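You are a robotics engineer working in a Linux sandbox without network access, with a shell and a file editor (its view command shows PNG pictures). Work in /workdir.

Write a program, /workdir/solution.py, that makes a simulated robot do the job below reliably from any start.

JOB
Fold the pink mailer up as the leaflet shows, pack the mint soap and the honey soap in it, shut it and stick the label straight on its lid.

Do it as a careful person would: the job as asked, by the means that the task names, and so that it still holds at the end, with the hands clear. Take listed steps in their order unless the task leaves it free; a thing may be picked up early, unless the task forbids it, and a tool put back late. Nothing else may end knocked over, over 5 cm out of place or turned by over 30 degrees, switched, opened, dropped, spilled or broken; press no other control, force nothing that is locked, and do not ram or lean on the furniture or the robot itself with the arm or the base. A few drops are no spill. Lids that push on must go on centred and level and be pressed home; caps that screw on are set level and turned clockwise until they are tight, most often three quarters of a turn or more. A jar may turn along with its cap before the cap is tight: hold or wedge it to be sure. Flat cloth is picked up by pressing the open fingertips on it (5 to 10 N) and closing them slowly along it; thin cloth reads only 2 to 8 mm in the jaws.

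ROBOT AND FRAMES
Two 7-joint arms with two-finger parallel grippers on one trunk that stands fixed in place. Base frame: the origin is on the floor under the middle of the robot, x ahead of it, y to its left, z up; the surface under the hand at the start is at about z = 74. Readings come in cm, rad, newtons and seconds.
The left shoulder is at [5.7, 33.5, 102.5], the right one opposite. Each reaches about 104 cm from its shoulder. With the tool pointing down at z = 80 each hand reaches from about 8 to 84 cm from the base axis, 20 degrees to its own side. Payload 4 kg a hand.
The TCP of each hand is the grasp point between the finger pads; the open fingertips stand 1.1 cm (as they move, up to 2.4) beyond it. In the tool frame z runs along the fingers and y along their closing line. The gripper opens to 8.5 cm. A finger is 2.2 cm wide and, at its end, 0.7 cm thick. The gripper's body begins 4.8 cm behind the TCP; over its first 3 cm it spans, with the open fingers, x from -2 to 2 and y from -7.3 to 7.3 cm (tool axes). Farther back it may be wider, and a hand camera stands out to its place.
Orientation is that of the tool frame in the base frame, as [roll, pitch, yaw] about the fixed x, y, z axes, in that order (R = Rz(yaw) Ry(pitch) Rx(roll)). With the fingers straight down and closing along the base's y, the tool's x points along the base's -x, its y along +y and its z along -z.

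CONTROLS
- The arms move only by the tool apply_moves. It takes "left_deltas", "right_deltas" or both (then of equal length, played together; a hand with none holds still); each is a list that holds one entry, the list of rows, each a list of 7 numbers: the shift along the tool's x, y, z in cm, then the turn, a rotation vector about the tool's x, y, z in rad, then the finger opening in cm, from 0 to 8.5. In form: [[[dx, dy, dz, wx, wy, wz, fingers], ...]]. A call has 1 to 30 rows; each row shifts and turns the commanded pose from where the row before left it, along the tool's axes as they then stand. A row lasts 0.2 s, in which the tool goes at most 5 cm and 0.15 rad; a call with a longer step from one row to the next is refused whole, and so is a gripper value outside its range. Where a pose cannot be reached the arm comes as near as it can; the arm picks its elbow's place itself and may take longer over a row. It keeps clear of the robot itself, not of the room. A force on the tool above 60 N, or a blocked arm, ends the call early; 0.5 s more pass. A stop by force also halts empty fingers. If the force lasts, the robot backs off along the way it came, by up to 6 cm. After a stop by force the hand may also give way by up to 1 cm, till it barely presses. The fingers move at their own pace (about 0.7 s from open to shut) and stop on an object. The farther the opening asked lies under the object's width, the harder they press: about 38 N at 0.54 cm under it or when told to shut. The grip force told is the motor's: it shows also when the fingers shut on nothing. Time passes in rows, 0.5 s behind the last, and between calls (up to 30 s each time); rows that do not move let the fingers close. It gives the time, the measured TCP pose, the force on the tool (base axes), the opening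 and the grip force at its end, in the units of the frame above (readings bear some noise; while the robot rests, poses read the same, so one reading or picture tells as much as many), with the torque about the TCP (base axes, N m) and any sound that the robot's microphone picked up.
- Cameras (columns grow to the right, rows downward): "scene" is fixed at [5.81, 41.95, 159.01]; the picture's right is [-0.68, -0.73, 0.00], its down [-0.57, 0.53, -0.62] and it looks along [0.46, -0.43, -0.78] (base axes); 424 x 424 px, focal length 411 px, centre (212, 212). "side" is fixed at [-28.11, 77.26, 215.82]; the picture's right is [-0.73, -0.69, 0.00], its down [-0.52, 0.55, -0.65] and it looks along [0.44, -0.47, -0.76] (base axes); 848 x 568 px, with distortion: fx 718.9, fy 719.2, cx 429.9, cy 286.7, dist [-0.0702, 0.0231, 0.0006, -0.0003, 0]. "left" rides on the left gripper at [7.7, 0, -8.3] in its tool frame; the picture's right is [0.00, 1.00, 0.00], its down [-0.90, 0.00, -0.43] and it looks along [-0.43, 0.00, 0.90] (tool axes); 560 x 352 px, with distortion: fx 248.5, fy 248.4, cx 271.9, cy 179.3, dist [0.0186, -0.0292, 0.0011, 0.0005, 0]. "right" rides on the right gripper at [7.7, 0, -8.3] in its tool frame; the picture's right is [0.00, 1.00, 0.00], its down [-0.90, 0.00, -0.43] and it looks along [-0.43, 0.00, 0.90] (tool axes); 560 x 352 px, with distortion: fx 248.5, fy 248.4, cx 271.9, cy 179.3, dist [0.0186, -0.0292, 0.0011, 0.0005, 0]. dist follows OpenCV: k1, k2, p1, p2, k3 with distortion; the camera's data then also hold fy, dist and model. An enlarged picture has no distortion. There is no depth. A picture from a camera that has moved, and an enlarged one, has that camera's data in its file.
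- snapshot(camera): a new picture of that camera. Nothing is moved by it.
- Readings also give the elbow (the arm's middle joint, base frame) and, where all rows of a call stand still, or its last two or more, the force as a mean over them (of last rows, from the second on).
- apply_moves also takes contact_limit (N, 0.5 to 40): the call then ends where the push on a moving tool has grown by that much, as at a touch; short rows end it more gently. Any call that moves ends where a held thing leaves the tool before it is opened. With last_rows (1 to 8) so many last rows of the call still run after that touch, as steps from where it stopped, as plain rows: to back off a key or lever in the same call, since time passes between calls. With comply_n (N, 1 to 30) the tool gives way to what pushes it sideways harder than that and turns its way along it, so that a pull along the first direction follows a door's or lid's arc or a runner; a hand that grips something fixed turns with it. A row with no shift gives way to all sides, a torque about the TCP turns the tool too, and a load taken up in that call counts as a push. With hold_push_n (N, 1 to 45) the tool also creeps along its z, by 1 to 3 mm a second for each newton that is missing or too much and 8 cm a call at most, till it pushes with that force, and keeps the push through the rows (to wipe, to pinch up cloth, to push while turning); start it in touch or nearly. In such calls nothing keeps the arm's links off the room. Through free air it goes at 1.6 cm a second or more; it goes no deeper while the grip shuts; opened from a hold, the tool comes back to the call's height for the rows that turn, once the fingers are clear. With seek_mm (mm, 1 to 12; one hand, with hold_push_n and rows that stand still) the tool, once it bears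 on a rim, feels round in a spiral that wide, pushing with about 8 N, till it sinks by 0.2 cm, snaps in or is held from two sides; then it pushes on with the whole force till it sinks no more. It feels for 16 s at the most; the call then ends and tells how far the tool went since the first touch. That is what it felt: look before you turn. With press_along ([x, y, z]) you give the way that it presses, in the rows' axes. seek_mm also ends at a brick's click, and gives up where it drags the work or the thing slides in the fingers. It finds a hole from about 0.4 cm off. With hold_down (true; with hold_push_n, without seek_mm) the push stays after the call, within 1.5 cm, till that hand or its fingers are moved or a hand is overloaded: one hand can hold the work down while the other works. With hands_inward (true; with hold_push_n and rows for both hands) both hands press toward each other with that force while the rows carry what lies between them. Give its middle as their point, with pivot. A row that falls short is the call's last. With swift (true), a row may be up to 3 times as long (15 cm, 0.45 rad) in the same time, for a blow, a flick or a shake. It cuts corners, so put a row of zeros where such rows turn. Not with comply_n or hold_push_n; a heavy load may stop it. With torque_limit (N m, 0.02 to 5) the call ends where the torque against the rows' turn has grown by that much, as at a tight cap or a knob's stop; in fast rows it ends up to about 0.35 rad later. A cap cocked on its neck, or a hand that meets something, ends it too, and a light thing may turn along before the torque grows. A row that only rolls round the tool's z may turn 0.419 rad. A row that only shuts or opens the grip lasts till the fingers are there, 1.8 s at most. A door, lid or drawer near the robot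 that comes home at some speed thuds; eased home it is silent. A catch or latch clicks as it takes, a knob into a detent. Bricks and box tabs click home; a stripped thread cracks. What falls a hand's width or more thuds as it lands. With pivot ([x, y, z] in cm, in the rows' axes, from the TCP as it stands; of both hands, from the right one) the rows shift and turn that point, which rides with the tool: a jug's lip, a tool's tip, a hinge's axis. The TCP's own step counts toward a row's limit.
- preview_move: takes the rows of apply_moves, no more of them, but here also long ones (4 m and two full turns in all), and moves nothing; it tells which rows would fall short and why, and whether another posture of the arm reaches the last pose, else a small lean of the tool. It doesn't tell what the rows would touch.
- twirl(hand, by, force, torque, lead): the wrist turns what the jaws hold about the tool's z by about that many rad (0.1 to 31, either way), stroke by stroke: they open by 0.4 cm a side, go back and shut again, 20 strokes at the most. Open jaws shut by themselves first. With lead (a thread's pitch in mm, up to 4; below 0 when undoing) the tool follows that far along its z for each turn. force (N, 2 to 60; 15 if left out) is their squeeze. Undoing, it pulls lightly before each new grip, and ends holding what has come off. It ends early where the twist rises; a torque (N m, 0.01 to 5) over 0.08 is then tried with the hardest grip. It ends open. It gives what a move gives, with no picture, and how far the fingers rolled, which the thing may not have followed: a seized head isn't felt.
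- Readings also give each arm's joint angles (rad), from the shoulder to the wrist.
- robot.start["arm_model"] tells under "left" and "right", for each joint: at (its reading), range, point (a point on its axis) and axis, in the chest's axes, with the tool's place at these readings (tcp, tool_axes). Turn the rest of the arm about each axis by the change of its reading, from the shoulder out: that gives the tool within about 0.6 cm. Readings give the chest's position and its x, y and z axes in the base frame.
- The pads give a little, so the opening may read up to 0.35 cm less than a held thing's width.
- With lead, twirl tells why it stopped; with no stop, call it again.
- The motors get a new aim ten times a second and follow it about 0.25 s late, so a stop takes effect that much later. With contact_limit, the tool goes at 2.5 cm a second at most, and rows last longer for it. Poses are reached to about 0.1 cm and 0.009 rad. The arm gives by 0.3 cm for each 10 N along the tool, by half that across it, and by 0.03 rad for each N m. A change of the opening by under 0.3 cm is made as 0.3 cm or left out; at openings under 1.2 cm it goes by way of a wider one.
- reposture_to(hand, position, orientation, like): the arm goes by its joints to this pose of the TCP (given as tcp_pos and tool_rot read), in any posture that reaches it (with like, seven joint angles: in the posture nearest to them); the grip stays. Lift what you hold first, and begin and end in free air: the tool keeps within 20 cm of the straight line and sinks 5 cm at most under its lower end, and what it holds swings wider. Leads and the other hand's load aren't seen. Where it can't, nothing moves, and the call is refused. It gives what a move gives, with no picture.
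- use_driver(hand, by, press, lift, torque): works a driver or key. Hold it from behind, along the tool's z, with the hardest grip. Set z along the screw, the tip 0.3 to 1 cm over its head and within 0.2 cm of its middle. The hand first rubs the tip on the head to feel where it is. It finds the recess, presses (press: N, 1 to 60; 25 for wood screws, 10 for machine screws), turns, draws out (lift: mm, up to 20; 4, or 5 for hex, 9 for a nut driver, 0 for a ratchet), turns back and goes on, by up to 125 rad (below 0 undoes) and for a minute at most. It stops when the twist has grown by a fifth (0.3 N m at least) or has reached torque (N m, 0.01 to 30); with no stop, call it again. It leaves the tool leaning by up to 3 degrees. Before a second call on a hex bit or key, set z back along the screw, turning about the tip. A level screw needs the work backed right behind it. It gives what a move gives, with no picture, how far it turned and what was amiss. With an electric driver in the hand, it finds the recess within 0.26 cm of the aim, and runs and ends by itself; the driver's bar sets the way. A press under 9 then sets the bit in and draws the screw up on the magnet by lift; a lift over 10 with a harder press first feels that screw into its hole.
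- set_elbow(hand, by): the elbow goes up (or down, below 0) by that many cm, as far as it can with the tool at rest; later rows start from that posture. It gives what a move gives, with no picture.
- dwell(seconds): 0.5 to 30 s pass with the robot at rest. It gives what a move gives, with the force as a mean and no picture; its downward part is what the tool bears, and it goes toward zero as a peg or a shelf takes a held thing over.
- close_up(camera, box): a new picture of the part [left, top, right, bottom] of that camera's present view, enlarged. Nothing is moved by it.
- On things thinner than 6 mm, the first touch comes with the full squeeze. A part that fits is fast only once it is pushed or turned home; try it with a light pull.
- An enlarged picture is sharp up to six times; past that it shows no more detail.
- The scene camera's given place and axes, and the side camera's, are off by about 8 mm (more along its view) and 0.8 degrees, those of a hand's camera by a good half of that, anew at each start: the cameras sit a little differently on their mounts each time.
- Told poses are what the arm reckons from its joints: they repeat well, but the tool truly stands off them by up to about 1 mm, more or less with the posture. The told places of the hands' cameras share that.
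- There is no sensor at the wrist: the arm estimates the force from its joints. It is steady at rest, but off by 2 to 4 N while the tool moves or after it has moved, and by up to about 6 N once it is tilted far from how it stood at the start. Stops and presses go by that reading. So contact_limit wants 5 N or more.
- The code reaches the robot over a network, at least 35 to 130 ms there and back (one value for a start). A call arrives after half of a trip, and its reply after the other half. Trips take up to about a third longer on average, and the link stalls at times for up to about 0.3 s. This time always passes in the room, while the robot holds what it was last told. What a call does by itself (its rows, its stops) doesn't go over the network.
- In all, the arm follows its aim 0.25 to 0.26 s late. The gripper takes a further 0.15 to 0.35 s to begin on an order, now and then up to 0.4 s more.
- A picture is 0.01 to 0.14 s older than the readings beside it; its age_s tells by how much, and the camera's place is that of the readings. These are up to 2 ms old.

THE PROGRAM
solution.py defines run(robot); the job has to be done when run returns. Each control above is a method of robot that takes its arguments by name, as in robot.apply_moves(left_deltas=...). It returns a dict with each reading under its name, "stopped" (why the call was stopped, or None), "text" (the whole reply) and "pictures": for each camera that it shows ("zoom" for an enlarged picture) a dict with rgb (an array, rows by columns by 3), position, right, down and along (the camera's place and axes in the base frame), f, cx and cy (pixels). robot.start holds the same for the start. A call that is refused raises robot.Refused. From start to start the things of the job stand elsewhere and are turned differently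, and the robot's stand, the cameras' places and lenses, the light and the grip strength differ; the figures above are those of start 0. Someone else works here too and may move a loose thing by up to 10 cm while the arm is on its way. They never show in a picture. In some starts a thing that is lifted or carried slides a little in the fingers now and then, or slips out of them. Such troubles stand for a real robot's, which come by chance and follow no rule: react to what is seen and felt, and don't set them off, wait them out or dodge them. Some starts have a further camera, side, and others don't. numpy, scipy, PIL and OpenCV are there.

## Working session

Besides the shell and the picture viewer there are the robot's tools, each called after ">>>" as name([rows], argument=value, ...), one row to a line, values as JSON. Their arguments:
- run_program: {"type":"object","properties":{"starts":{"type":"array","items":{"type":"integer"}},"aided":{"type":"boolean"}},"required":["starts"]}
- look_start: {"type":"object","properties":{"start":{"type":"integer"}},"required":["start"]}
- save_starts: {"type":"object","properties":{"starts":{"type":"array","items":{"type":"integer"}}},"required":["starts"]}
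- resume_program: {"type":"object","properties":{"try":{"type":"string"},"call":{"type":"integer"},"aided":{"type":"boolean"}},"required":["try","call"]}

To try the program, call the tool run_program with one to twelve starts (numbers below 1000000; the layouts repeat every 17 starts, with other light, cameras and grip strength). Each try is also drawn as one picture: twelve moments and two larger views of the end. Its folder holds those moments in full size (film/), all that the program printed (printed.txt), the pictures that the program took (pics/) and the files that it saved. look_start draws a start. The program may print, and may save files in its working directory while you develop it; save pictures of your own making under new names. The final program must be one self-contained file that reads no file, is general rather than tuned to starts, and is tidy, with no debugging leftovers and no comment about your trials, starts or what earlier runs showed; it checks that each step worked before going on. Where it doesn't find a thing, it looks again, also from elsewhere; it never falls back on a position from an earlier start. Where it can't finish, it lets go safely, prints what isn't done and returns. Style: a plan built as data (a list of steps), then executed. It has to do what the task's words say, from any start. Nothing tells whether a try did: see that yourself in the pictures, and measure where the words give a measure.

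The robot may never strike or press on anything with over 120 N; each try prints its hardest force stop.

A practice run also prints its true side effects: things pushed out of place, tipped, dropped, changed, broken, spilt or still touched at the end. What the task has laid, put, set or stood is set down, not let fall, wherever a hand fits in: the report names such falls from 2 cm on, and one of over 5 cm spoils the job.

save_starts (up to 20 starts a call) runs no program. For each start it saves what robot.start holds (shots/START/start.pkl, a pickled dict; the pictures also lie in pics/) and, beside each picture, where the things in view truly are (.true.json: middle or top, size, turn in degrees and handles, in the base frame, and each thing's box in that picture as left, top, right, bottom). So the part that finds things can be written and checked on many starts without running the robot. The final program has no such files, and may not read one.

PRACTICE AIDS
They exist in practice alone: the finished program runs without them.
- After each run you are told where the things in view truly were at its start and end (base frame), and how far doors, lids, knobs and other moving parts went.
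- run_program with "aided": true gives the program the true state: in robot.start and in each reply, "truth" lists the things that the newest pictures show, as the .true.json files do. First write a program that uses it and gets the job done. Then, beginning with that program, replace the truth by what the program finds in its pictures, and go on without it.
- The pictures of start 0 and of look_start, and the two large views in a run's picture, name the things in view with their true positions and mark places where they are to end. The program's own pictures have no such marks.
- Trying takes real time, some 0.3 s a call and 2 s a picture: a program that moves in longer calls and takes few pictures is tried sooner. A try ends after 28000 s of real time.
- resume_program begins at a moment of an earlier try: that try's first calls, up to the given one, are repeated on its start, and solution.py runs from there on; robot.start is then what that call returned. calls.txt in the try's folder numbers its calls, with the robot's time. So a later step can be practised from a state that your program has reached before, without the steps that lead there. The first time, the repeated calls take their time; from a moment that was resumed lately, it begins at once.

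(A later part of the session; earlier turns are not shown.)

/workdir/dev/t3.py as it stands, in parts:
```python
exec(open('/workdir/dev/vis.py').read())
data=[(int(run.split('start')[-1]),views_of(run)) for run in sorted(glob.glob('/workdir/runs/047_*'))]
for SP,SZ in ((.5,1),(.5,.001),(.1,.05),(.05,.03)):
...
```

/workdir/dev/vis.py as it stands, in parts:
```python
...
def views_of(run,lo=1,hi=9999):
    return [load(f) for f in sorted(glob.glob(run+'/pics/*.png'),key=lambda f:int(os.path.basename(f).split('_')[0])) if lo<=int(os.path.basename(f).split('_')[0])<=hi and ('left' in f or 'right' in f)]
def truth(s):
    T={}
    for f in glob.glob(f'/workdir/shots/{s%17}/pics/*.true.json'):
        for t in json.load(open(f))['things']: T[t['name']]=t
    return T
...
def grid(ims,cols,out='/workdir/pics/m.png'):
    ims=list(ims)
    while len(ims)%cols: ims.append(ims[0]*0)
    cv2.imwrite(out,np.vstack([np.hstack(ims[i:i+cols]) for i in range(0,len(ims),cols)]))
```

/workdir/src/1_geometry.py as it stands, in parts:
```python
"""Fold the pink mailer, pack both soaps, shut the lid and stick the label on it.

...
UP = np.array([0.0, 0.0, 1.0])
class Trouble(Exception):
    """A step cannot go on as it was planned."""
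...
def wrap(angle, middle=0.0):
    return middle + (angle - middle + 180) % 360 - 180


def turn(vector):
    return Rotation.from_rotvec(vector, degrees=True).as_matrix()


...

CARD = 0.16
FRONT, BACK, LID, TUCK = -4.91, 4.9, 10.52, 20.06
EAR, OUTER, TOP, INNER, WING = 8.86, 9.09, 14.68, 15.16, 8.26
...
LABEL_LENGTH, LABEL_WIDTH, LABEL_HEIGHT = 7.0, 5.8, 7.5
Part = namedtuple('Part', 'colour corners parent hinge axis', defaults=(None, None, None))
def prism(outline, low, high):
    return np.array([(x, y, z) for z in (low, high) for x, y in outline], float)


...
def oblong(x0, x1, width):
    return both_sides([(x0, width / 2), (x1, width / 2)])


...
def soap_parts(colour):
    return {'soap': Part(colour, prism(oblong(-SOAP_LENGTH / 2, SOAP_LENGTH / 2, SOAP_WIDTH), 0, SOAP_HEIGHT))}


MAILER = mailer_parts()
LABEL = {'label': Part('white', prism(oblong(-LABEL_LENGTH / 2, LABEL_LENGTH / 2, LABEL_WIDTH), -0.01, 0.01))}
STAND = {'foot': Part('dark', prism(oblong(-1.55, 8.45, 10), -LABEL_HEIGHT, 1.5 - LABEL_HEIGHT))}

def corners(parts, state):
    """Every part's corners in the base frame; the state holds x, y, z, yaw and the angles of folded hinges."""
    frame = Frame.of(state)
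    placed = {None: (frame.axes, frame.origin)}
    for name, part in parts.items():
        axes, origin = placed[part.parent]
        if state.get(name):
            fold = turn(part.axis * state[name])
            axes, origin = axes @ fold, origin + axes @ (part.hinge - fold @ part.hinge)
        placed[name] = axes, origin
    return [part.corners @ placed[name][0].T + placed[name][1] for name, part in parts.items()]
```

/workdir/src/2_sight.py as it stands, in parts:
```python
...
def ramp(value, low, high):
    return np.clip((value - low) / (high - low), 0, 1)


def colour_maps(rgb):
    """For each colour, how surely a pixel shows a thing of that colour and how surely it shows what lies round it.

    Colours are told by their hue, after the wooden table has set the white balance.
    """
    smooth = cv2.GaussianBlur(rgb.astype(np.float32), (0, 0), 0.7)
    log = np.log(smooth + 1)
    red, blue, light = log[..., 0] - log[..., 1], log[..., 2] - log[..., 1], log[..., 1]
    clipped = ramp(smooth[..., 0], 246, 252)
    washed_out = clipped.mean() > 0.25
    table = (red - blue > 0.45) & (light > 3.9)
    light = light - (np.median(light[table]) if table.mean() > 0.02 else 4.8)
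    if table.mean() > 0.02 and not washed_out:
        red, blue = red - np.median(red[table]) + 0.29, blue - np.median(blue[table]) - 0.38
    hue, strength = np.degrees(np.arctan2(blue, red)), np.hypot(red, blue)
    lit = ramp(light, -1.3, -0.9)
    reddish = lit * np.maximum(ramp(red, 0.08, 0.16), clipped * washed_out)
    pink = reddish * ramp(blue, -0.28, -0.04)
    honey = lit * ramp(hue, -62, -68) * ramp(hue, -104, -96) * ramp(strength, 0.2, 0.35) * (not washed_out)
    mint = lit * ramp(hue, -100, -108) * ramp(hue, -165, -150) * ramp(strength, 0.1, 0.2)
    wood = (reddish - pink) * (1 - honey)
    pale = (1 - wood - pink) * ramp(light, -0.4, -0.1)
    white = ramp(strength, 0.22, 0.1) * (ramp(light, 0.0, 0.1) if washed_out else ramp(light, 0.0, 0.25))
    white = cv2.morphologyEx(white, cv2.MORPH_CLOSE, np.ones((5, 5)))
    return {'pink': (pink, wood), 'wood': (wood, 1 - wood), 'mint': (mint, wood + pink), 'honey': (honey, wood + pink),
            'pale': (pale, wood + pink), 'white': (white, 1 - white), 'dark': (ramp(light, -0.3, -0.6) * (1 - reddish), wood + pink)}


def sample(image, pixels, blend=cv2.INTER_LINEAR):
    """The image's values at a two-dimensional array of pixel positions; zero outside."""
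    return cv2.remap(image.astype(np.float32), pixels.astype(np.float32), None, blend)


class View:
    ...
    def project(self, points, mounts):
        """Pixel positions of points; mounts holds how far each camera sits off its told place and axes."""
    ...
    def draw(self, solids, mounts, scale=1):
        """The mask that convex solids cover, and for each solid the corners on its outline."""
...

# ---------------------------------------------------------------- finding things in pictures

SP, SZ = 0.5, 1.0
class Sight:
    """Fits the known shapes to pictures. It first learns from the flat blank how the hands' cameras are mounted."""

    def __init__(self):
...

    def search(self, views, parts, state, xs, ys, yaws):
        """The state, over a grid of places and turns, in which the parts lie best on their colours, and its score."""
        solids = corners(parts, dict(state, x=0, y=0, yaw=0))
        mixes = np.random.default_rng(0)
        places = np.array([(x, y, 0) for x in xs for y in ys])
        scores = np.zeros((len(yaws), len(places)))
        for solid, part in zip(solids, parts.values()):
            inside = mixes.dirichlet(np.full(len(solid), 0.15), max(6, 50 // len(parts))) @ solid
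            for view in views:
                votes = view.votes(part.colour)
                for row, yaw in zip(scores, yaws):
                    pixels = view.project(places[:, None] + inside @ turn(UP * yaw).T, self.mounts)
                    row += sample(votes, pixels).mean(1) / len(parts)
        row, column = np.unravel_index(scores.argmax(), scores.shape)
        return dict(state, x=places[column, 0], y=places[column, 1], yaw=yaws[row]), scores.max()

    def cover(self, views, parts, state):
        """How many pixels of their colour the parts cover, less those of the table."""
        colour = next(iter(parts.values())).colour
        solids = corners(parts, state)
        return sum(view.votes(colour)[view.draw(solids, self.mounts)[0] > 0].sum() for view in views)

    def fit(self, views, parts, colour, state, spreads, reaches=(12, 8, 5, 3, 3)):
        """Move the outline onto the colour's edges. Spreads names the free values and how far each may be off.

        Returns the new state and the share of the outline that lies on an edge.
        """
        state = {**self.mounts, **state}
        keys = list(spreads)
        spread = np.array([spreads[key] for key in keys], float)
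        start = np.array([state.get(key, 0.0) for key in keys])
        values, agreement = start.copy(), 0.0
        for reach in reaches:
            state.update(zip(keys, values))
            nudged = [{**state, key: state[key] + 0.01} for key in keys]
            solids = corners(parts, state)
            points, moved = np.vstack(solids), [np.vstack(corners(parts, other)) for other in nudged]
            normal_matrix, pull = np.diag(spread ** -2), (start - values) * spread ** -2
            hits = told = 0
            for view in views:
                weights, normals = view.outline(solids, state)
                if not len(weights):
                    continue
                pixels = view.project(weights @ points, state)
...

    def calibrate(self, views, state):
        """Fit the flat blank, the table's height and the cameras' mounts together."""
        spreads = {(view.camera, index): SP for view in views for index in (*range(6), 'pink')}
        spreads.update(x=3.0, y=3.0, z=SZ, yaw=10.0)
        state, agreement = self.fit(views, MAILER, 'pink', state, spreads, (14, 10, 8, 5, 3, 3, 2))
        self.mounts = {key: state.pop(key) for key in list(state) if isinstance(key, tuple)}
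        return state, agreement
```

View /workdir/pics/m.png

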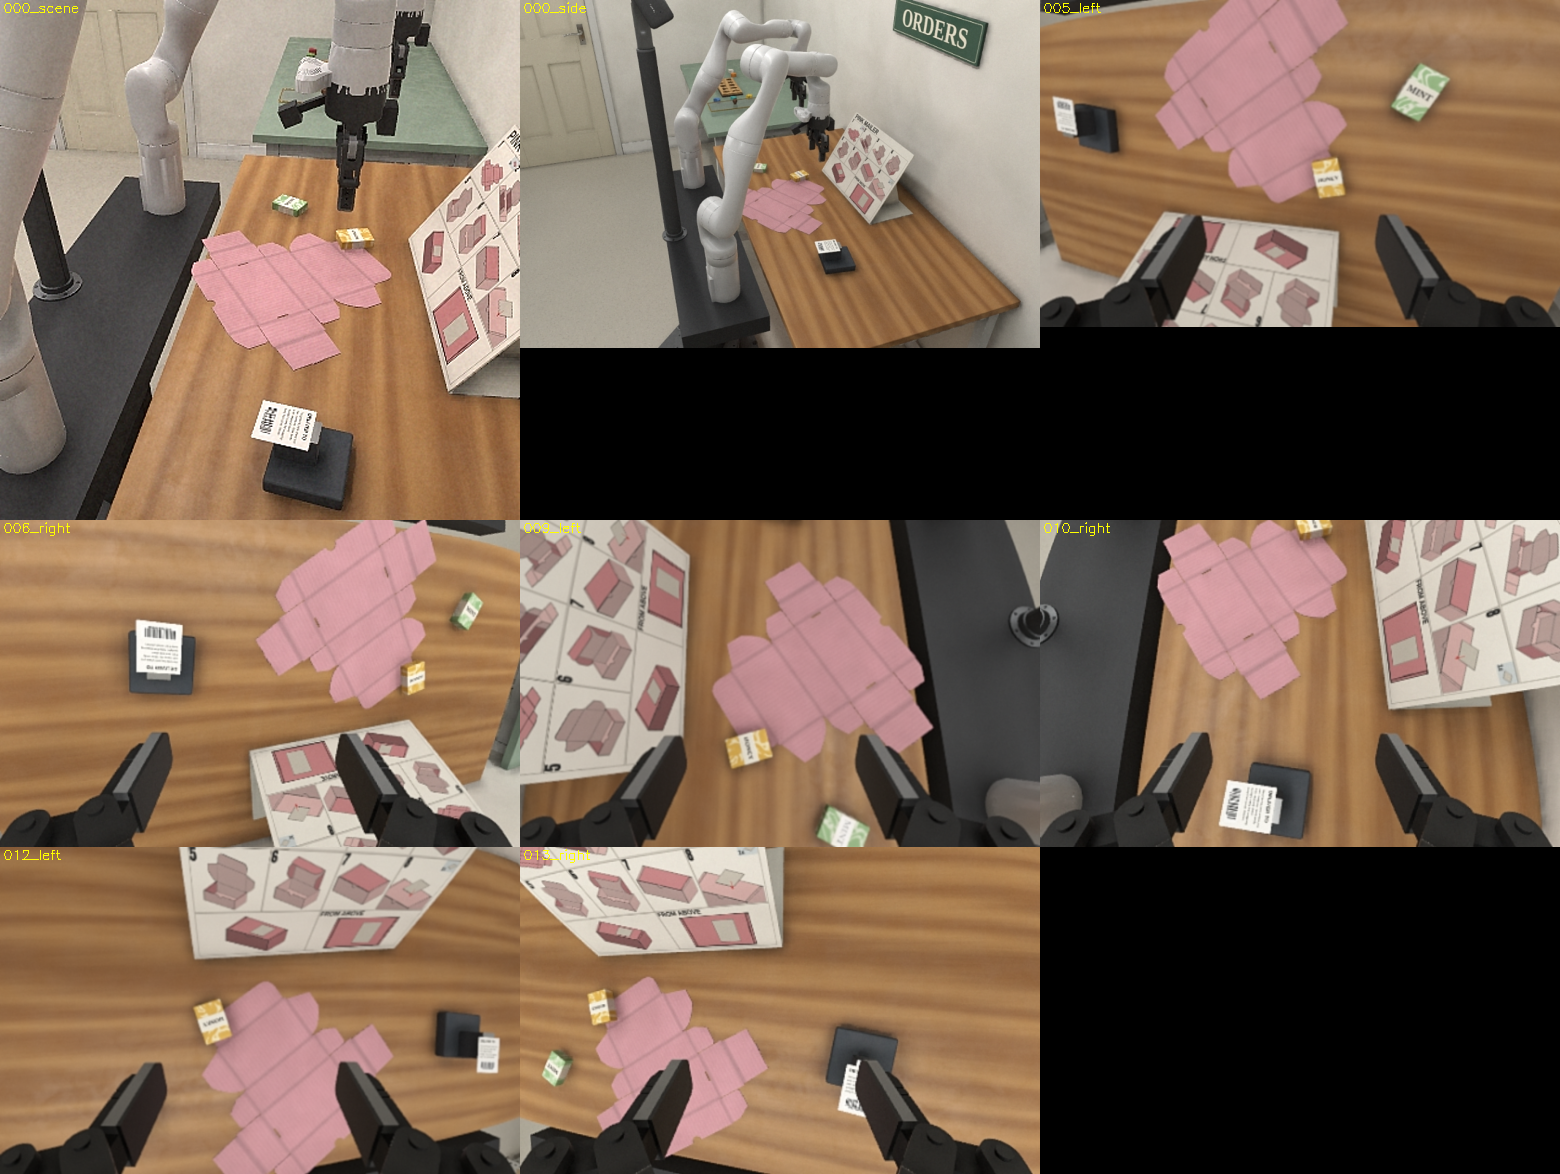

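```bash
cd /workdir && python3 - <<'E'
import re
p='src/2_sight.py'; s=open(p).read()
s=s.replace("SP, SZ = 0.5, 1.0\n","")
a=s.index("    def search(self"); b=s.index("    def fit(self")
s=s[:a]+'''    def search(self, views, parts, state, xs, ys, yaws):
        """The state, over a grid of places and turns, in which the parts lie best on their colours."""
        solids = corners(parts, dict(state, x=0, y=0, yaw=0))
        mixes = np.random.default_rng(0)
        places = np.array([(x, y, 0) for x in xs for y in ys])
        scores = np.zeros((len(yaws), len(places)))
        for colour in {part.colour for part in parts.values()}:
            inside = np.vstack([mixes.dirichlet(np.full(len(solid), 0.15), max(4, 40 // len(parts))) @ solid
                                for solid, part in zip(solids, parts.values()) if part.colour == colour])
            for view in views:
                votes = view.votes(colour)
                for row, yaw in zip(scores, yaws):
                    row += sample(votes, view.project(places[:, None] + inside @ turn(UP * yaw).T, self.mounts)).sum(1)
        guesses = [dict(state, x=x, y=y, yaw=yaw) for (x, y, _), yaw in zip(places[scores.argmax(1)], yaws)]
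        return max(guesses, key=lambda guess: self.cover(views, parts, guess))

    def cover(self, views, parts, state):
        """How many pixels of their own colours the parts cover, less those of the surroundings."""
        solids, total = corners(parts, state), 0.0
        for colour in {part.colour for part in parts.values()}:
            own = [solid for solid, part in zip(solids, parts.values()) if part.colour == colour]
            total += sum(view.votes(colour)[view.draw(own, self.mounts)[0] > 0].sum() for view in views)
        return total

'''+s[b:]
a=s.index("    def calibrate(self")
s=s[:a]+'''    def calibrate(self, views, state):
        """Fit the flat blank and the cameras' mounts together."""
        spreads = {(view.camera, index): 0.5 for view in views for index in (*range(6), 'pink')}
        spreads.update(PLACE)
        state, agreement = self.fit(views, MAILER, 'pink', state, spreads, (14, 10, 8, 5, 3, 3, 2))
        self.mounts = {key: state.pop(key) for key in list(state) if isinstance(key, tuple)}
        return state, agreement
'''
s=s.replace('''# ---------------------------------------------------------------- finding things in pictures

''','''# ---------------------------------------------------------------- finding things in pictures

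PLACE = {'x': 3.0, 'y': 3.0, 'yaw': 10.0}


''')
open(p,'w').write(s)
p='src/1_geometry.py'; s=open(p).read()
s=s.replace("CARD = 0.16\n","TABLE = 74.0\nCARD = 0.16\n")
open(p,'w').write(s)
E
cat > dev/t4.py <<'E'
exec(open('/workdir/dev/vis.py').read())
ims=[]
for run in sorted(glob.glob('/workdir/runs/047_*')):
    s=int(run.split('start')[-1]); T=truth(s); V=views_of(run); S=Sight(); t=T['pink mailer']
    t0=time.time()
    g=S.search(V,MAILER,dict(z=TABLE),np.arange(24,76,2.5),np.arange(-35,36,2.5),np.arange(0,360,10))
    t1=time.time()
    st,ag=S.calibrate(V,g)
    print(s,'box',np.array([st['x']-t['centre'][0],st['y']-t['centre'][1],wrap(st['yaw']-90-t['yaw'])]),round(ag,2),'t %.1f %.1f'%(t1-t0,time.time()-t1),end=' | ')
    for c in ('mint','honey'):
        t=T[c+' soap']; t0=time.time()
        g=S.search(V,soap_parts(c),dict(z=TABLE),np.arange(20,85,1.5),np.arange(-50,60,1.5),np.arange(0,180,30))
        cv=S.cover(V,soap_parts(c),g)
        st,ag=S.fit(V,soap_parts(c),'pale',g,PLACE,(8,6,4,3,3))
        print(c,np.array([st['x']-t['centre'][0],st['y']-t['centre'][1],wrap(2*(st['yaw']-t['yaw']))/2]),round(ag,2),round(cv),'t %.1f'%(time.time()-t0),end=' | ')
    t=T['label']; t0=time.time()
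    g=S.search(V,{**LABEL,**STAND},dict(z=TABLE+LABEL_HEIGHT),np.arange(20,80,1.5),np.arange(-60,10,1.5),np.arange(0,360,15))
    st,ag=S.fit(V,LABEL,'white',g,PLACE,(8,6,4,3,3))
    print('label',np.array([st['x']-t['centre'][0],st['y']-t['centre'][1],wrap((st['yaw']-t['yaw']-90))]),round(ag,2),round(S.cover(V,LABEL,st)),round(S.cover(V,STAND,st)),'t %.1f'%(time.time()-t0))
    xs,ys=np.arange(10,95,0.5),np.arange(-65,65,0.5)
    X,Y=np.meshgrid(xs,ys,indexing='ij'); P=np.stack([X,Y,X*0+TABLE],-1)
    w=np.max([sample(v.maps['wood'][0],v.project(P,S.mounts)) for v in V],0)
    im=cv2.cvtColor((np.clip(w,0,1)*255).astype(np.uint8)[::-1,::-1],cv2.COLOR_GRAY2BGR); im=cv2.resize(im,None,fx=1.5,fy=1.5); cv2.putText(im,str(s),(3,14),0,.5,(0,0,255)); ims.append(im)
grid(ims,4)
E
python3 dev/t4.py
```

```text
10 box [-0.06 -0.   -0.51] 0.96 t 0.6 0.2 | mint [0.02 0.06 0.17] 0.96 1810 t 0.4 | honey [ 0.17 -0.13 -0.11] 0.83 1658 t 0.4 | label [-0.14 -0.01 -0.34] 0.9 6231 6380 t 0.8
11 box [-0.29 -0.19  0.79] 0.98 t 0.7 0.2 | mint [-0.34 -0.38 -0.03] 0.99 1782 t 0.4 | honey [-0.15 -0.36  0.51] 0.79 1635 t 0.3 | label [ 0.18 -0.05  0.67] 0.67 4630 9455 t 0.8
12 box [-0.09  0.12  0.31] 0.95 t 0.7 0.2 | mint [-31.  -71.1  23. ] 0.0 0 t 0.3 | honey [-43.9  35.7 -13. ] 0.0 0 t 0.3 | label [ -31.11   26.87 -165.16] 0.05 3250 6789 t 0.8
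14 box [-0.04 -0.09 -0.33] 0.98 t 0.6 0.2 | mint [ 0.16 -0.24  7.1 ] 0.55 692 t 0.3 | honey [ 0.06 -0.18 -0.42] 0.71 893 t 0.3 | label [ 0.06  0.05 -0.97] 0.73 5166 7262 t 0.8
2 box [-0.05 -0.06  0.03] 0.96 t 0.7 0.2 | mint [-0.08 -0.06  0.06] 0.89 1205 t 0.4 | honey [ 0.06 -0.02  1.03] 0.76 979 t 0.3 | label [-0.01  0.07  0.32] 0.8 6281 8409 t 0.8
3 box [-0.06 -0.11  0.14] 0.97 t 0.6 0.2 | mint [-0.11 -0.09  0.12] 0.96 1002 t 0.3 | honey [-0.18  0.13  0.06] 0.62 616 t 0.3 | label [ 0.14 -0.09  0.52] 0.85 8621 10229 t 0.8
4 box [ 0.06 -0.04  0.29] 0.93 t 0.7 0.2 | mint [0.02 0.09 0.12] 1.0 1043 t 0.4 | honey [0.19 0.01 0.72] 0.78 1175 t 0.4 | label [-14.41  23.75 162.43] 0.08 5260 6812 t 0.9
5 box [-0.06  0.14  0.18] 0.98 t 0.7 0.2 | mint [-0.03  0.23  1.86] 0.94 720 t 0.4 | honey [-0.01 -0.17 48.4 ] 0.23 153 t 0.4 | label [ 0.    0.06 -0.15] 0.89 8367 8162 t 0.8
```

View /workdir/pics/m.png

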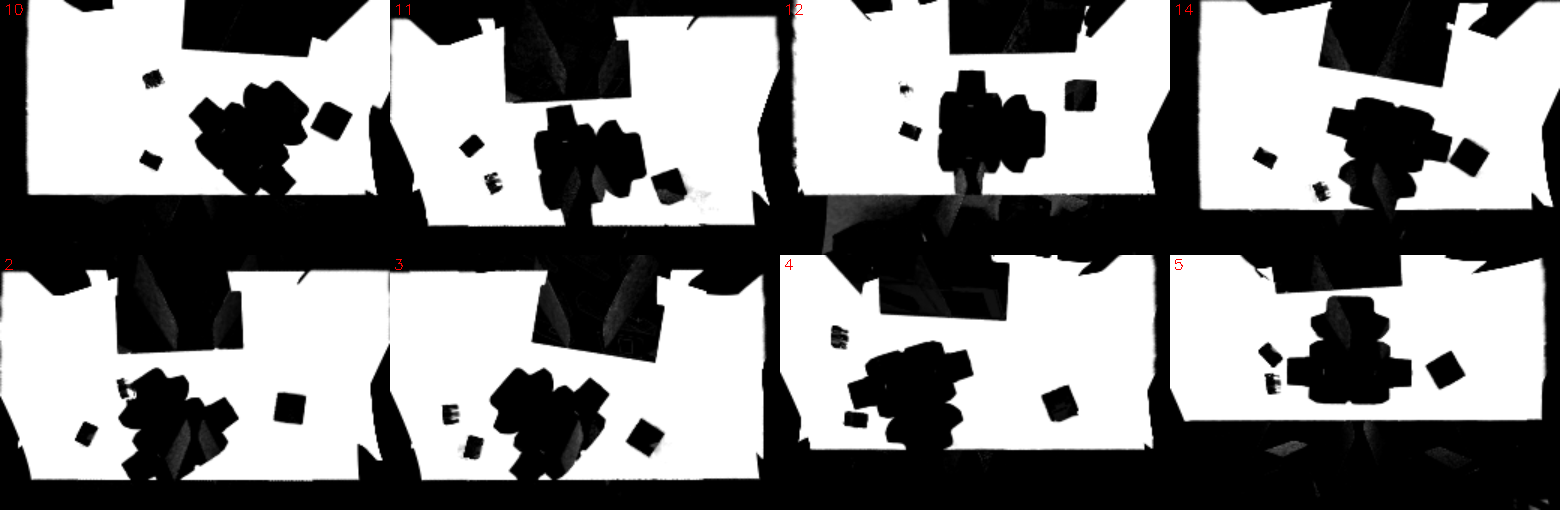

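```bash
cd /workdir && cat > dev/t5.py <<'E'
exec(open('/workdir/dev/vis.py').read())
ims=[]
def classes(v):
    m=v.maps; out=np.zeros(v.size+(3,))
    for c,col in (('wood',(30,70,120)),('pink',(200,120,255)),('pale',(110,110,110))): out+=m[c][0][...,None]*col
    for c,col in (('white',(255,255,255)),('mint',(0,255,0)),('honey',(0,220,255)),('dark',(200,0,0))): a=m[c][0][...,None]; out=out*(1-a)+a*col
    return np.clip(out,0,255).astype(np.uint8)
for s,idx in eval(sys.argv[1]):
    V=views_of(glob.glob(f'/workdir/runs/{sys.argv[2]}_start{s}')[0])
    for i in idx: ims+= [cv2.resize(x,None,fx=.7,fy=.7,interpolation=cv2.INTER_AREA) for x in (V[i].rgb[...,::-1],classes(V[i]))]
grid(ims,4)
E
python3 dev/t5.py "((12,(0,1,2,3)),(5,(0,4)),(4,(1,5)))" 047
```

```text
(no output)
```

View /workdir/pics/m.png

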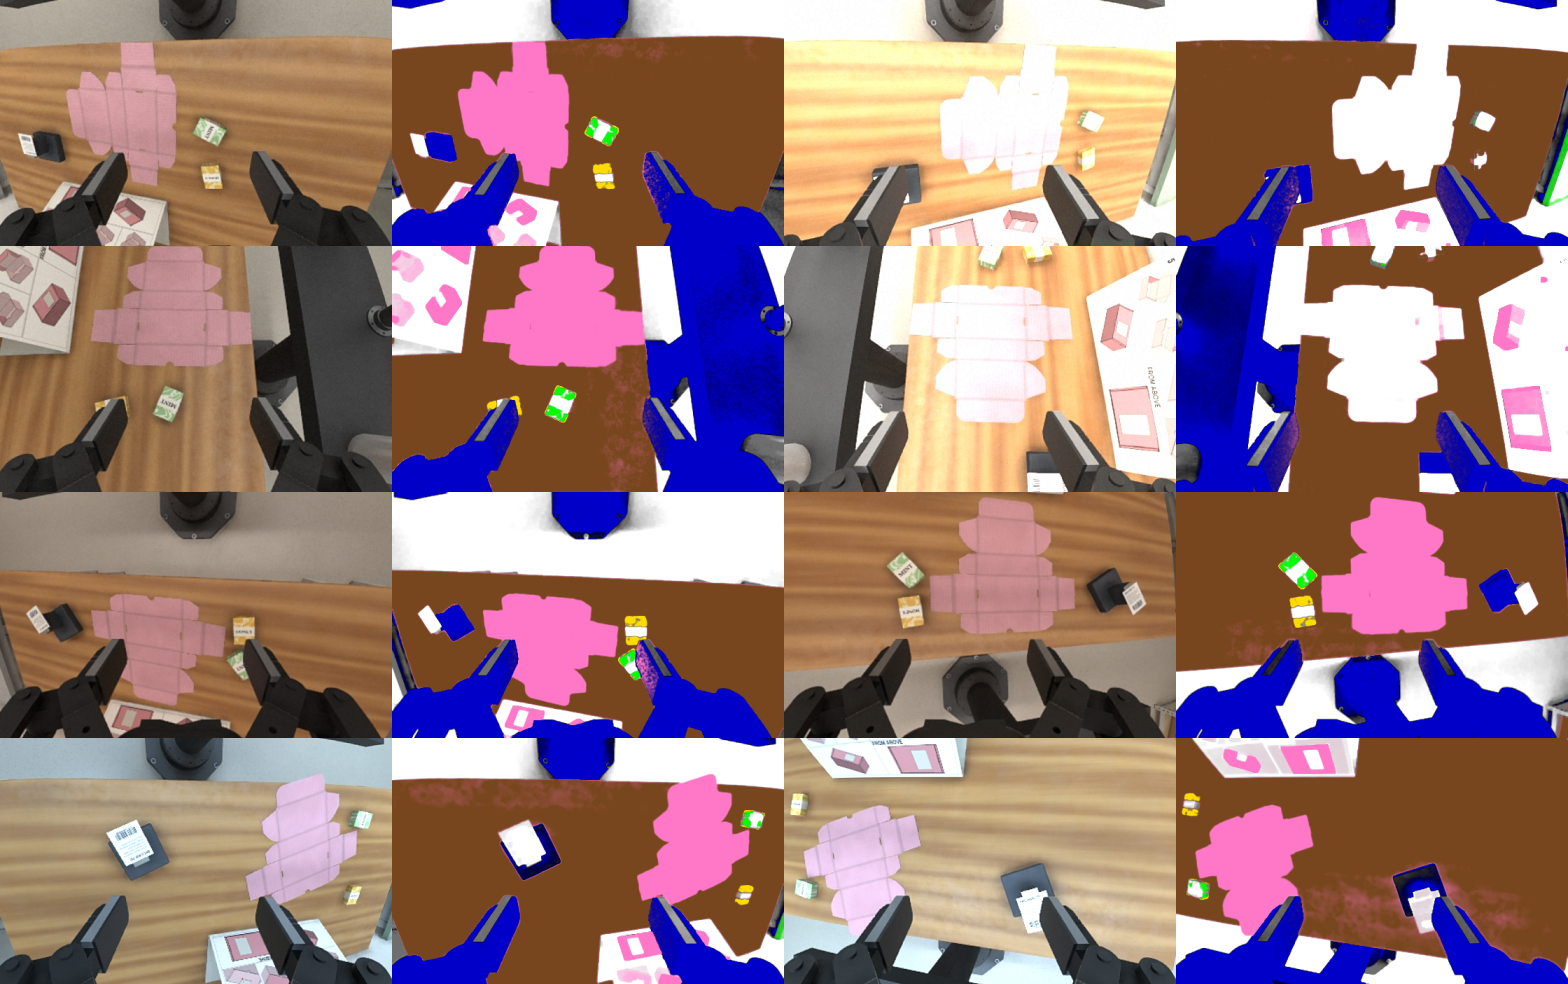

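```bash
cd /workdir && python3 - <<'E'
p='src/2_sight.py'; s=open(p).read()
a=s.index("    return {'pink': (pink, wood)"); b=s.index("def sample(")
s=s[:a]+'''    dark = ramp(light, -0.3, -0.6) * (1 - reddish)
    ground = wood + pink
    plain = ground * (not washed_out)
    return {'pink': (pink, wood), 'wood': (wood, 1 - wood), 'mint': (mint, plain), 'honey': (honey, plain),
            'pale': (pale, plain), 'white': (white, 1 - white), 'dark': (dark, ground)}


'''+s[b:]
s=s.replace('''    def fit(self''','''    def scan(self, views, parts, state, key, values):
        """The state with the one of the values that suits the pictures best; of equal ones, that nearest to the present."""
        return max(({**state, key: value} for value in values),
                   key=lambda guess: self.cover(views, parts, guess) - 0.5 * abs(guess[key] - state.get(key, 0)))

    def fit(self''')
open(p,'w').write(s)
p='src/1_geometry.py'; s=open(p).read()
a=s.index("STAND = "); b=s.index("def corners(")
s=s[:a]+'''STAND = {'foot': Part('dark', prism(oblong(-1.55, 8.45, 10), -LABEL_HEIGHT, 1.5 - LABEL_HEIGHT)),
         **{x: Part('wood', prism(oblong(x - 1, x + 1, 14), -LABEL_HEIGHT, 0.1 - LABEL_HEIGHT)) for x in (-4.5, 11.5)}}


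'''+s[b:]
open(p,'w').write(s)
p='dev/t4.py'; s=open(p).read()
s=s.replace("        st,ag=S.fit(V,soap_parts(c)","        g=S.scan(V,soap_parts('pale'),g,'yaw',g['yaw']+np.arange(-90,90,15))\n        st,ag=S.fit(V,soap_parts(c)").replace("np.arange(0,180,30)","np.arange(0,180,45)")
open(p,'w').write(s)
E
python3 dev/t4.py
```

```text
10 box [-0.06 -0.   -0.51] 0.96 t 0.7 0.2 | mint [0.02 0.06 0.17] 0.96 1296 t 0.3 | honey [ 0.15 -0.03 -0.81] 0.79 743 t 0.3 | label [-0.14 -0.01 -0.34] 0.9 6231 11279 t 0.9
11 box [-0.29 -0.19  0.79] 0.98 t 0.6 0.2 | mint [-0.34 -0.38  0.1 ] 0.99 1867 t 0.2 | honey [-0.14 -0.33  0.52] 0.79 289 t 0.2 | label [ -0.55   0.25 -25.86] 0.16 2238 12500 t 0.9
12 box [-0.09  0.12  0.31] 0.95 t 0.6 0.2 | mint [-0.07 -0.13  0.22] 1.0 606 t 0.3 | honey [ 0.02 -0.09 -0.03] 0.78 83 t 0.3 | label [-0.06  0.1   0.52] 0.71 3232 9760 t 0.9
14 box [-0.04 -0.09 -0.33] 0.98 t 0.7 0.2 | mint [ 0.04 -0.16 -0.24] 0.95 692 t 0.3 | honey [ 0.16 -0.14 -0.41] 0.73 189 t 0.3 | label [ 0.06  0.05 -0.97] 0.73 5166 14098 t 0.9
2 box [-0.05 -0.06  0.03] 0.96 t 0.7 0.2 | mint [-0.08 -0.06  0.06] 0.89 346 t 0.3 | honey [-30.1  35.1 -60. ] 0.0 -7 t 0.2 | label [-0.03  0.08  0.23] 0.8 6265 15278 t 0.9
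3 box [-0.06 -0.11  0.14] 0.97 t 0.6 0.2 | mint [-0.11 -0.09  0.05] 0.97 1002 t 0.2 | honey [-0.15 -0.07  1.84] 0.71 616 t 0.2 | label [ 0.14 -0.09  0.52] 0.85 8621 16039 t 0.8
4 box [ 0.06 -0.04  0.29] 0.93 t 0.6 0.2 | mint [0.02 0.09 0.12] 1.0 1043 t 0.2 | honey [0.19 0.01 0.72] 0.78 1175 t 0.2 | label [ -0.25   0.79 -34.66] 0.23 4336 11313 t 0.8
5 box [-0.06  0.14  0.18] 0.98 t 0.6 0.2 | mint [-0.04  0.24  1.1 ] 0.93 940 t 0.2 | honey [-0.01  0.19  1.81] 0.85 -189 t 0.2 | label [ 0.    0.06 -0.15] 0.89 8367 14656 t 0.8
```

```bash
cd /workdir && python3 - <<'E'
p='src/2_sight.py'; s=open(p).read()
s=s.replace("'mint': (mint, plain), 'honey': (honey, plain),","'mint': (mint, plain / 5), 'honey': (honey, plain / 5),")
s=s.replace('''    def search(self, views, parts, state, xs, ys, yaws):
        """The state, over a grid of places and turns, in which the parts lie best on their colours."""''','''    def search(self, views, parts, state, places, yaws):
        """The state, over the places and turns, in which the parts lie best on their colours."""''')
s=s.replace("places = np.array([(x, y, 0) for x in xs for y in ys])","places = np.c_[places, np.zeros(len(places))]")
s=s.replace('''    def calibrate(self''','''    def settle(self, views, parts, colour, state, turns=(0,)):
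        """The best fit of a small thing's place, begun from each of the turns."""
        fits = [self.fit(views, parts, colour, dict(state, yaw=state['yaw'] + by), PLACE, (10, 7, 5, 3, 3)) for by in turns]
        return max(fits, key=lambda fit: fit[1])

    def calibrate(self''')
s=s.replace('''        state.update(zip(keys, values))
        return state, agreement
''','''        state.update(zip(keys, values))
        return {key: value for key, value in state.items() if key in spreads or key not in self.mounts}, agreement
''')
s+='''

class Table:
    """A map of the table top: where it is, and where its bare wood was seen."""

    CELL = 0.5

    def __init__(self, views, mounts):
        self.cells = np.stack(np.meshgrid(np.arange(10, 95, self.CELL), np.arange(-70, 70, self.CELL), indexing='ij'), -1)
        points = np.dstack([self.cells, np.full(self.cells.shape[:2], TABLE)])
        wood = np.max([sample(view.maps['wood'][0], view.project(points, mounts)) for view in views], 0) > 0.6
        count, patches, sizes, _ = cv2.connectedComponentsWithStats(cv2.morphologyEx(wood.astype(np.uint8), cv2.MORPH_OPEN, np.ones((3, 3))))
        if count < 2:
            raise Trouble('the table is not in view')
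        self.bare = (patches == 1 + sizes[1:, cv2.CC_STAT_AREA].argmax()).astype(np.uint8)
        self.top = cv2.fillConvexPoly(np.zeros_like(self.bare), cv2.convexHull(cv2.findNonZero(self.bare)), 1)
        self.near_edge = np.median([column[used > 0][0, 0] for column, used in zip(self.cells.swapaxes(0, 1), self.top.T) if used.any()])

    def shadow(self, solids):
        """The cells under the solids."""
        mask = np.zeros_like(self.bare)
        for solid in solids:
            cv2.fillConvexPoly(mask, cv2.convexHull(np.round((solid[:, 1::-1] - self.cells[0, 0, ::-1]) / self.CELL).astype(np.int32)), 1)
        return mask

    def distance(self, mask):
        """How far each cell lies from the mask."""
        return cv2.distanceTransform((mask == 0).astype(np.uint8), cv2.DIST_L2, 5) * self.CELL

    def places(self, spacing, near=None, within=15):
        """Places on the table, all over it or round the place of a state."""
        every = round(spacing / self.CELL)
        places = self.cells[::every, ::every][self.top[::every, ::every] > 0]
        return places if near is None else places[np.hypot(*(places - [near['x'], near['y']]).T) < within]
'''
open(p,'w').write(s)
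E
cat > dev/t4.py <<'E'
exec(open('/workdir/dev/vis.py').read())
ims=[]
for run in sorted(glob.glob('/workdir/runs/%s_*'%sys.argv[1])):
    s=int(run.split('start')[-1]); T=truth(s); V=views_of(run)[:6]; S=Sight(); t=T['pink mailer']
    tb=Table(V,{})
    g=S.search(V,MAILER,dict(z=TABLE),tb.places(2.5),np.arange(0,360,10))
    st,ag=S.calibrate(V,g)
    tb=Table(V,S.mounts)
    print(s,tb.near_edge,'box',np.array([st['x']-t['centre'][0],st['y']-t['centre'][1],wrap(st['yaw']-90-t['yaw'])]),round(ag,2),end=' | ')
    for c in ('mint','honey'):
        t=T[c+' soap']; t0=time.time()
        g=S.search(V,soap_parts(c),dict(z=TABLE),tb.places(1.5),range(0,180,45))
        st,ag=S.settle(V,soap_parts(c),'pale',g,range(0,180,30))
        print(c,np.array([st['x']-t['centre'][0],st['y']-t['centre'][1],wrap(2*(st['yaw']-t['yaw']))/2]),round(ag,2),round(S.cover(V,soap_parts(c),st)),end=' | ')
    t=T['label']; t0=time.time()
    g=S.search(V,{**LABEL,**STAND},dict(z=TABLE+LABEL_HEIGHT),tb.places(1.5),np.arange(0,360,15))
    st,ag=S.settle(V,LABEL,'white',g,range(-45,46,15))
    print('label',np.array([st['x']-t['centre'][0],st['y']-t['centre'][1],wrap((st['yaw']-t['yaw']-90))]),round(ag,2),'t %.1f'%(time.time()-t0))
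E
python3 dev/t4.py 047
```

```text
10 30.0 box [-0.06 -0.   -0.51] 0.96 | mint [ 0.01  0.07 -0.09] 0.96 2553 | honey [ 0.17 -0.07 -0.97] 0.82 3019 | label [-0.14 -0.01 -0.34] 0.9 t 1.8
11 19.5 box [-0.29 -0.19  0.79] 0.98 | mint [-0.34 -0.38  0.11] 0.99 2862 | honey [-0.14 -0.35 -0.32] 0.79 3321 | label [ 0.18 -0.05  0.68] 0.67 t 1.9
12 30.0 box [-0.09  0.12  0.31] 0.95 | mint [-0.07 -0.12  1.26] 1.0 1611 | honey [-0.07 -0.11 -0.97] 0.81 1489 | label [-0.06  0.1   0.42] 0.71 t 1.9
14 25.0 box [-0.04 -0.09 -0.33] 0.98 | mint [ 0.04 -0.17 -0.1 ] 0.95 2412 | honey [ 0.08 -0.14 -1.59] 0.69 2938 | label [ 0.04  0.07 -0.45] 0.73 t 1.9
2 20.0 box [-0.05 -0.06  0.03] 0.96 | mint [-0.08 -0.06  0.02] 0.89 2091 | honey [0.09 0.03 2.36] 0.71 2845 | label [-0.02  0.08  0.23] 0.8 t 2.1
3 20.0 box [-0.06 -0.11  0.14] 0.97 | mint [-0.11 -0.09 -0.04] 0.97 2100 | honey [-0.17 -0.08 -1.08] 0.71 2735 | label [ 0.14 -0.09  0.79] 0.85 t 2.0
4 30.0 box [ 0.06 -0.04  0.29] 0.93 | mint [0.03 0.09 0.13] 1.0 1880 | honey [ 0.17 -0.    0.59] 0.81 2060 | label [ 0.13  0.13 -0.77] 0.81 t 1.9
5 40.0 box [-0.06  0.14  0.18] 0.98 | mint [-0.04  0.23  1.4 ] 0.93 2230 | honey [-0.03  0.18  0.89] 0.84 2854 | label [ 0.02  0.08 -0.51] 0.93 t 1.7
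```

```bash
cd /workdir && ls runs/034_start1 runs/044_start1; for r in 034 035; do echo "== $r"; cat runs/${r}_start1/solution.py 2>/dev/null | tail -32; cut -c1-170 runs/${r}_start1/printed.txt | tail -32; done
```

```text
runs/034_start1:
calls.txt
film
film.png
pics
printed.txt
solution.py

runs/044_start1:
calls.txt
film
film.png
pics
printed.txt
solution.py
== 034
import sys; sys.path.insert(0,'/workdir/dev')
from job import *
def run(robot):
    j = s = Job(robot); b = j.b
    j.locate()
    j.ready(-1, j.at(-1, 0, 0, 0, -90, 0, 70))
    j.grip_lid(1)
    j.wing(-1); j.rep('', 'side')
    j.tuck(-1)
    j.grip_front(-1, lean=10, y=3, z=3.1)
    j.let_go(1, 4, 10)
    j.wing(1); j.rep('', 'side')
    j.shut(-1)
    robot.dwell(seconds=10); j.rep('end', 'side')
lid 0.20 t485 l[ 2 -2  1] r[1 0 1] | bw 90 fw 89 lbe 89 lfe 89 liw 90 low 90 lwt 89 box [-0.  -0.5  0.1] 0/0
90 t493 l[ 2 -1  0] r[ 2 -2  0] | lbe 89 liw 90 llwg 1 low 90 lwt 89 rfe 89 riw 91 rlwg 99 row 90 rwt 88 box [-0.  -0.4  0.1] 0/0
150 t494 l[ 4 -2  0] r[-2  0  1] | lbe 89 liw 90 low 90 lwt 89 riw 91 rlwg 146 row 90 rwt 88 box [ 0.2 -0.5  0.1] 0/0
pinch 0.87 t496 l[ 2 -3 -1] r[0 1 2] | lbe 89 liw 90 low 90 lwt 89 riw 91 rlwg 168 row 90 rwt 88 box [ 0.1 -0.5  0.1] 0/0
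wing t499 l[ 3 -3  0] r[1 0 0] | lbe 89 liw 90 low 90 lwt 89 riw 91 rlwg 87 row 90 rwt 88 box [ 0.1 -0.5  0.1] 0/0
 t499 l[ 3 -3  0] r[1 0 0] | lbe 89 liw 90 low 90 lwt 89 riw 91 rlwg 87 row 90 rwt 88 box [ 0.1 -0.5  0.1] 0/0
tuck t511 l[ 2 -2  1] r[0 0 2] | bw 90 lbe 89 lfe 89 liw 90 low 90 lwt 89 rlwg 87 rwt 88 tf 110 box [ 0.1 -0.5  0.1] 0/0
rest t513 l[ 2 -2  0] r[ 0  0 -1] | bw 90 fw 89 lbe 89 lfe 89 liw 90 low 90 lwt 89 rlwg 87 tf 55 box [ 0.1 -0.5  0.1] 0/0
grip 0.20 t524 l[ 2 -3  0] r[3 1 0] | fw 89 lbe 89 liw 90 lwt 89 l 1 rfe 89 riw 91 row 90 rwt 88 tf 128 box [-0.  -0.5  0.1] 0/0
90 t536 l[ 3 -1  0] r[ 0 -2 -1] | fw 90 lbe 89 liw 90 llwg 76 low 90 lwt 89 rfe 89 riw 91 rlwg 87 row 90 rwt 88 box [-0.  -0.6  0.2] 0/1
150 t538 l[ 0 -2  1] r[ 1 -2 -1] | fw 89 lbe 89 liw 90 llwg 133 low 90 lwt 89 l -3 rfe 89 riw 91 row 90 rwt 88 box [-0.  -0.6  0.1] 0/0
pinch 0.84 t539 l[ 0 -4  0] r[ 1  0 -1] | fw 89 lbe 89 liw 90 llwg 162 low 90 lwt 89 rfe 89 riw 91 row 90 rwt 88 box [-0.  -0.6  0.1] 0/0
wing t542 l[ 2 -2  1] r[ 0 -1 -1] | bw 89 fw 89 lbe 89 llwg 84 lwt 89 l -1 rfe 89 riw 91 rlwg 87 row 90 rwt 88 box [-0.  -0.6  0.1] 0/0
 t542 l[ 2 -2  1] r[ 0 -1 -1] | bw 89 fw 89 lbe 89 llwg 84 lwt 89 l -1 rfe 89 riw 91 rlwg 87 row 90 rwt 88 box [-0.  -0.6  0.1] 0/0
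held t545 l[ 2 -3  2] r[0 0 0] | fw 89 lbe 89 lfe 89 liw 90 llwg 84 low 90 lwt 89 rfe 89 riw 91 row 90 rwt 88 box [-0.  -0.6  0.1] 0/0
vee t551 l[ 1 -3  2] r[ 2 -1  3] | bw 89 fw 89 lbe 89 lfe 89 liw 90 llwg 84 low 90 lwt 89 l 2 rlwg 87 tf 108 box [-0.1 -0.6  0.1] 0/0
a24 t553 l[ 1 -3  2] r[5 1 1] | bw 91 fw 89 lbe 89 lfe 89 liw 90 llwg 84 low 90 lwt 89 l 21 rlwg 87 tf 113 box [-0.1 -0.6  0.1] 0/0
a48 t555 l[ 2 -3  1] r[2 0 2] | bw 91 fw 89 lbe 89 lfe 89 liw 90 llwg 88 low 90 lwt 89 l 45 rlwg 88 tf 114 box [-0.1 -0.6  0.1] 0/0
a60 t556 l[ 2 -3  1] r[1 3 3] | bw 91 fw 89 lbe 89 lfe 89 liw 90 llwg 88 low 90 lwt 89 l 58 rlwg 88 tf 114 box [-0.  -0.6  0.1] 0/0
a68 t557 l[ 2 -2  2] r[1 1 2] | bw 91 fw 89 lbe 89 lfe 89 liw 90 llwg 88 low 90 lwt 89 l 65 rlwg 88 tf 111 box [ 0.1 -0.6  0.1] 0/0
top t559 l[ 2 -2  2] r[3 2 1] | bw 91 fw 89 lbe 89 lfe 89 liw 90 llwg 88 low 90 lwt 89 l 65 rlwg 88 tf 105 box [-0.6 -0.6  0.1] 2/0
91 t560 l[ 2 -2  2] r[2 1 3] | bw 91 fw 89 lbe 89 lfe 89 liw 90 llwg 89 low 90 lwt 89 l 90 rlwg 89 tf 90 box [-1.1 -0.6  0.1] 3/0
home t561 l[ 2 -2  2] r[1 1 6] | bw 91 fw 89 lbe 89 lfe 89 liw 90 llwg 89 low 90 lwt 89 l 91 rlwg 89 tf 88 box [-1.1 -0.6  0.1] 3/0
free t563 l[ 2 -2  2] r[2 1 0] | bw 91 fw 89 lbe 89 lfe 89 liw 90 llwg 89 low 90 lwt 89 l 91 rwt 88 tf 88 box [-1.1 -0.6  0.1] 3/0
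end t566 l[ 4 -4  0] r[1 1 0] | bw 91 fw 89 lbe 89 lfe 89 liw 90 llwg 89 low 90 lwt 89 l 91 rwt 88 tf 88 box [-1.1 -0.6  0.1] 3/0
== 035
import sys; sys.path.insert(0,'/workdir/dev')
from job import *
def run(robot):
    j = s = Job(robot); b = j.b
    j.locate()
    t = {t['name']: t for t in robot.snapshot(camera='scene')['truth']}['label']
    L = Frame(*t['centre'], t['yaw'] + 90)
    b.ready('right', L(-8, 0, 12, 0, -20, 0, 8.5))
    b.move(right=L(-8, 0, 4, 0, -30, 0, 8.5), rest=2); b.zoom('right', L.pt(1, 0, -1), 10)
    b.move(right=[L(-6, -12, 8, 45, -10, -40, 8.5), L(-1, -10, 0, 90, 0, -70, 8.5)], rest=2); b.zoom('right', L.pt(1, 0, -1), 9)
    b.move(right=[L(-1, -14, 3, 90, 0, -70, 8.5), L(-1, -14, 3, 20, 0, -80, 8.5), L(-5, -12, -1.5, 0, 0, -85, 8.5)], rest=2); b.zoom('right', L.pt(1, 0, -1), 9)
    robot.snapshot(camera='right')
   pic | bw 91 lbe 89 lfe 89 liw 90 llwg 89 low 90 lwt 89 l 91 rwt 88 tf 88 box [0.  0.  0.1] 0/0
   pic | bw 91 fw 89 lbe 89 lfe 89 liw 90 llwg 89 low 90 lwt 89 l 91 tf 88 box [0.  0.  0.1] 0/0
t577.3 r [ 11.51 -43.14  10.49] e [-0.11 -0.    0.02] F [1.5 0.1 0.9] g 8.51 oF [ 2. -4. -0.] right hand out of reach, approached as far as the arm can: row 5 (row 5: joi
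Traceback (most recent call last):
  File "solution.py", line 11, in run
    b.move(right=[L(-1, -14, 3, 90, 0, -70, 8.5), L(-1, -14, 3, 20, 0, -80, 8.5), L(-5, -12, -1.5, 0, 0, -85, 8.5)], rest=2); b.zoom('right', L.pt(1, 0, -1), 9)
    ~~~~~~^^^^^^^^^^^^^^^^^^^^^^^^^^^^^^^^^^^^^^^^^^^^^^^^^^^^^^^^^^^^^^^^^^^^^^^^^^^^^^^^^^^^^^^^^^^^^^^^^^^^^^^^^^^^^^^^^^
  File "/workdir/dev/base.py", line 176, in move
    raise RuntimeError(s.last['text'][-600:] if short else s.last['stopped'])
RuntimeError: _pos: [61.53, -40.63, 84.82]
right_tool_rot: [-2.337, -1.117, 0.946]
right_wrist_force: [1.5, 0.2, 0.9]
right_moment: [-0.26, 0.23, 0.1]
right_grip_width: 8.51
right_gripper_force: 0.0
right_joint angles: [-0.637, 1.66, -1.229, 0.295, 0.159, 2.053, 1.627]
right_elbow: [39.1, -58.7, 99.29]
right hand out of reach, approached as far as the arm can: row 5 (row 5: joint 6 at its end (1 is at the shoulder); short by 0.2 cm and 0.07 rad)
right joints allow a turn about the tool's z of: [4.712, -1.396]
chest position: [-0.0, 0.0, 102.49]
chest axes: [[1.0, 0.0, 0.0], [0.0, 1.0, 0.0], [0.0, 0.0, 1.0]]
```

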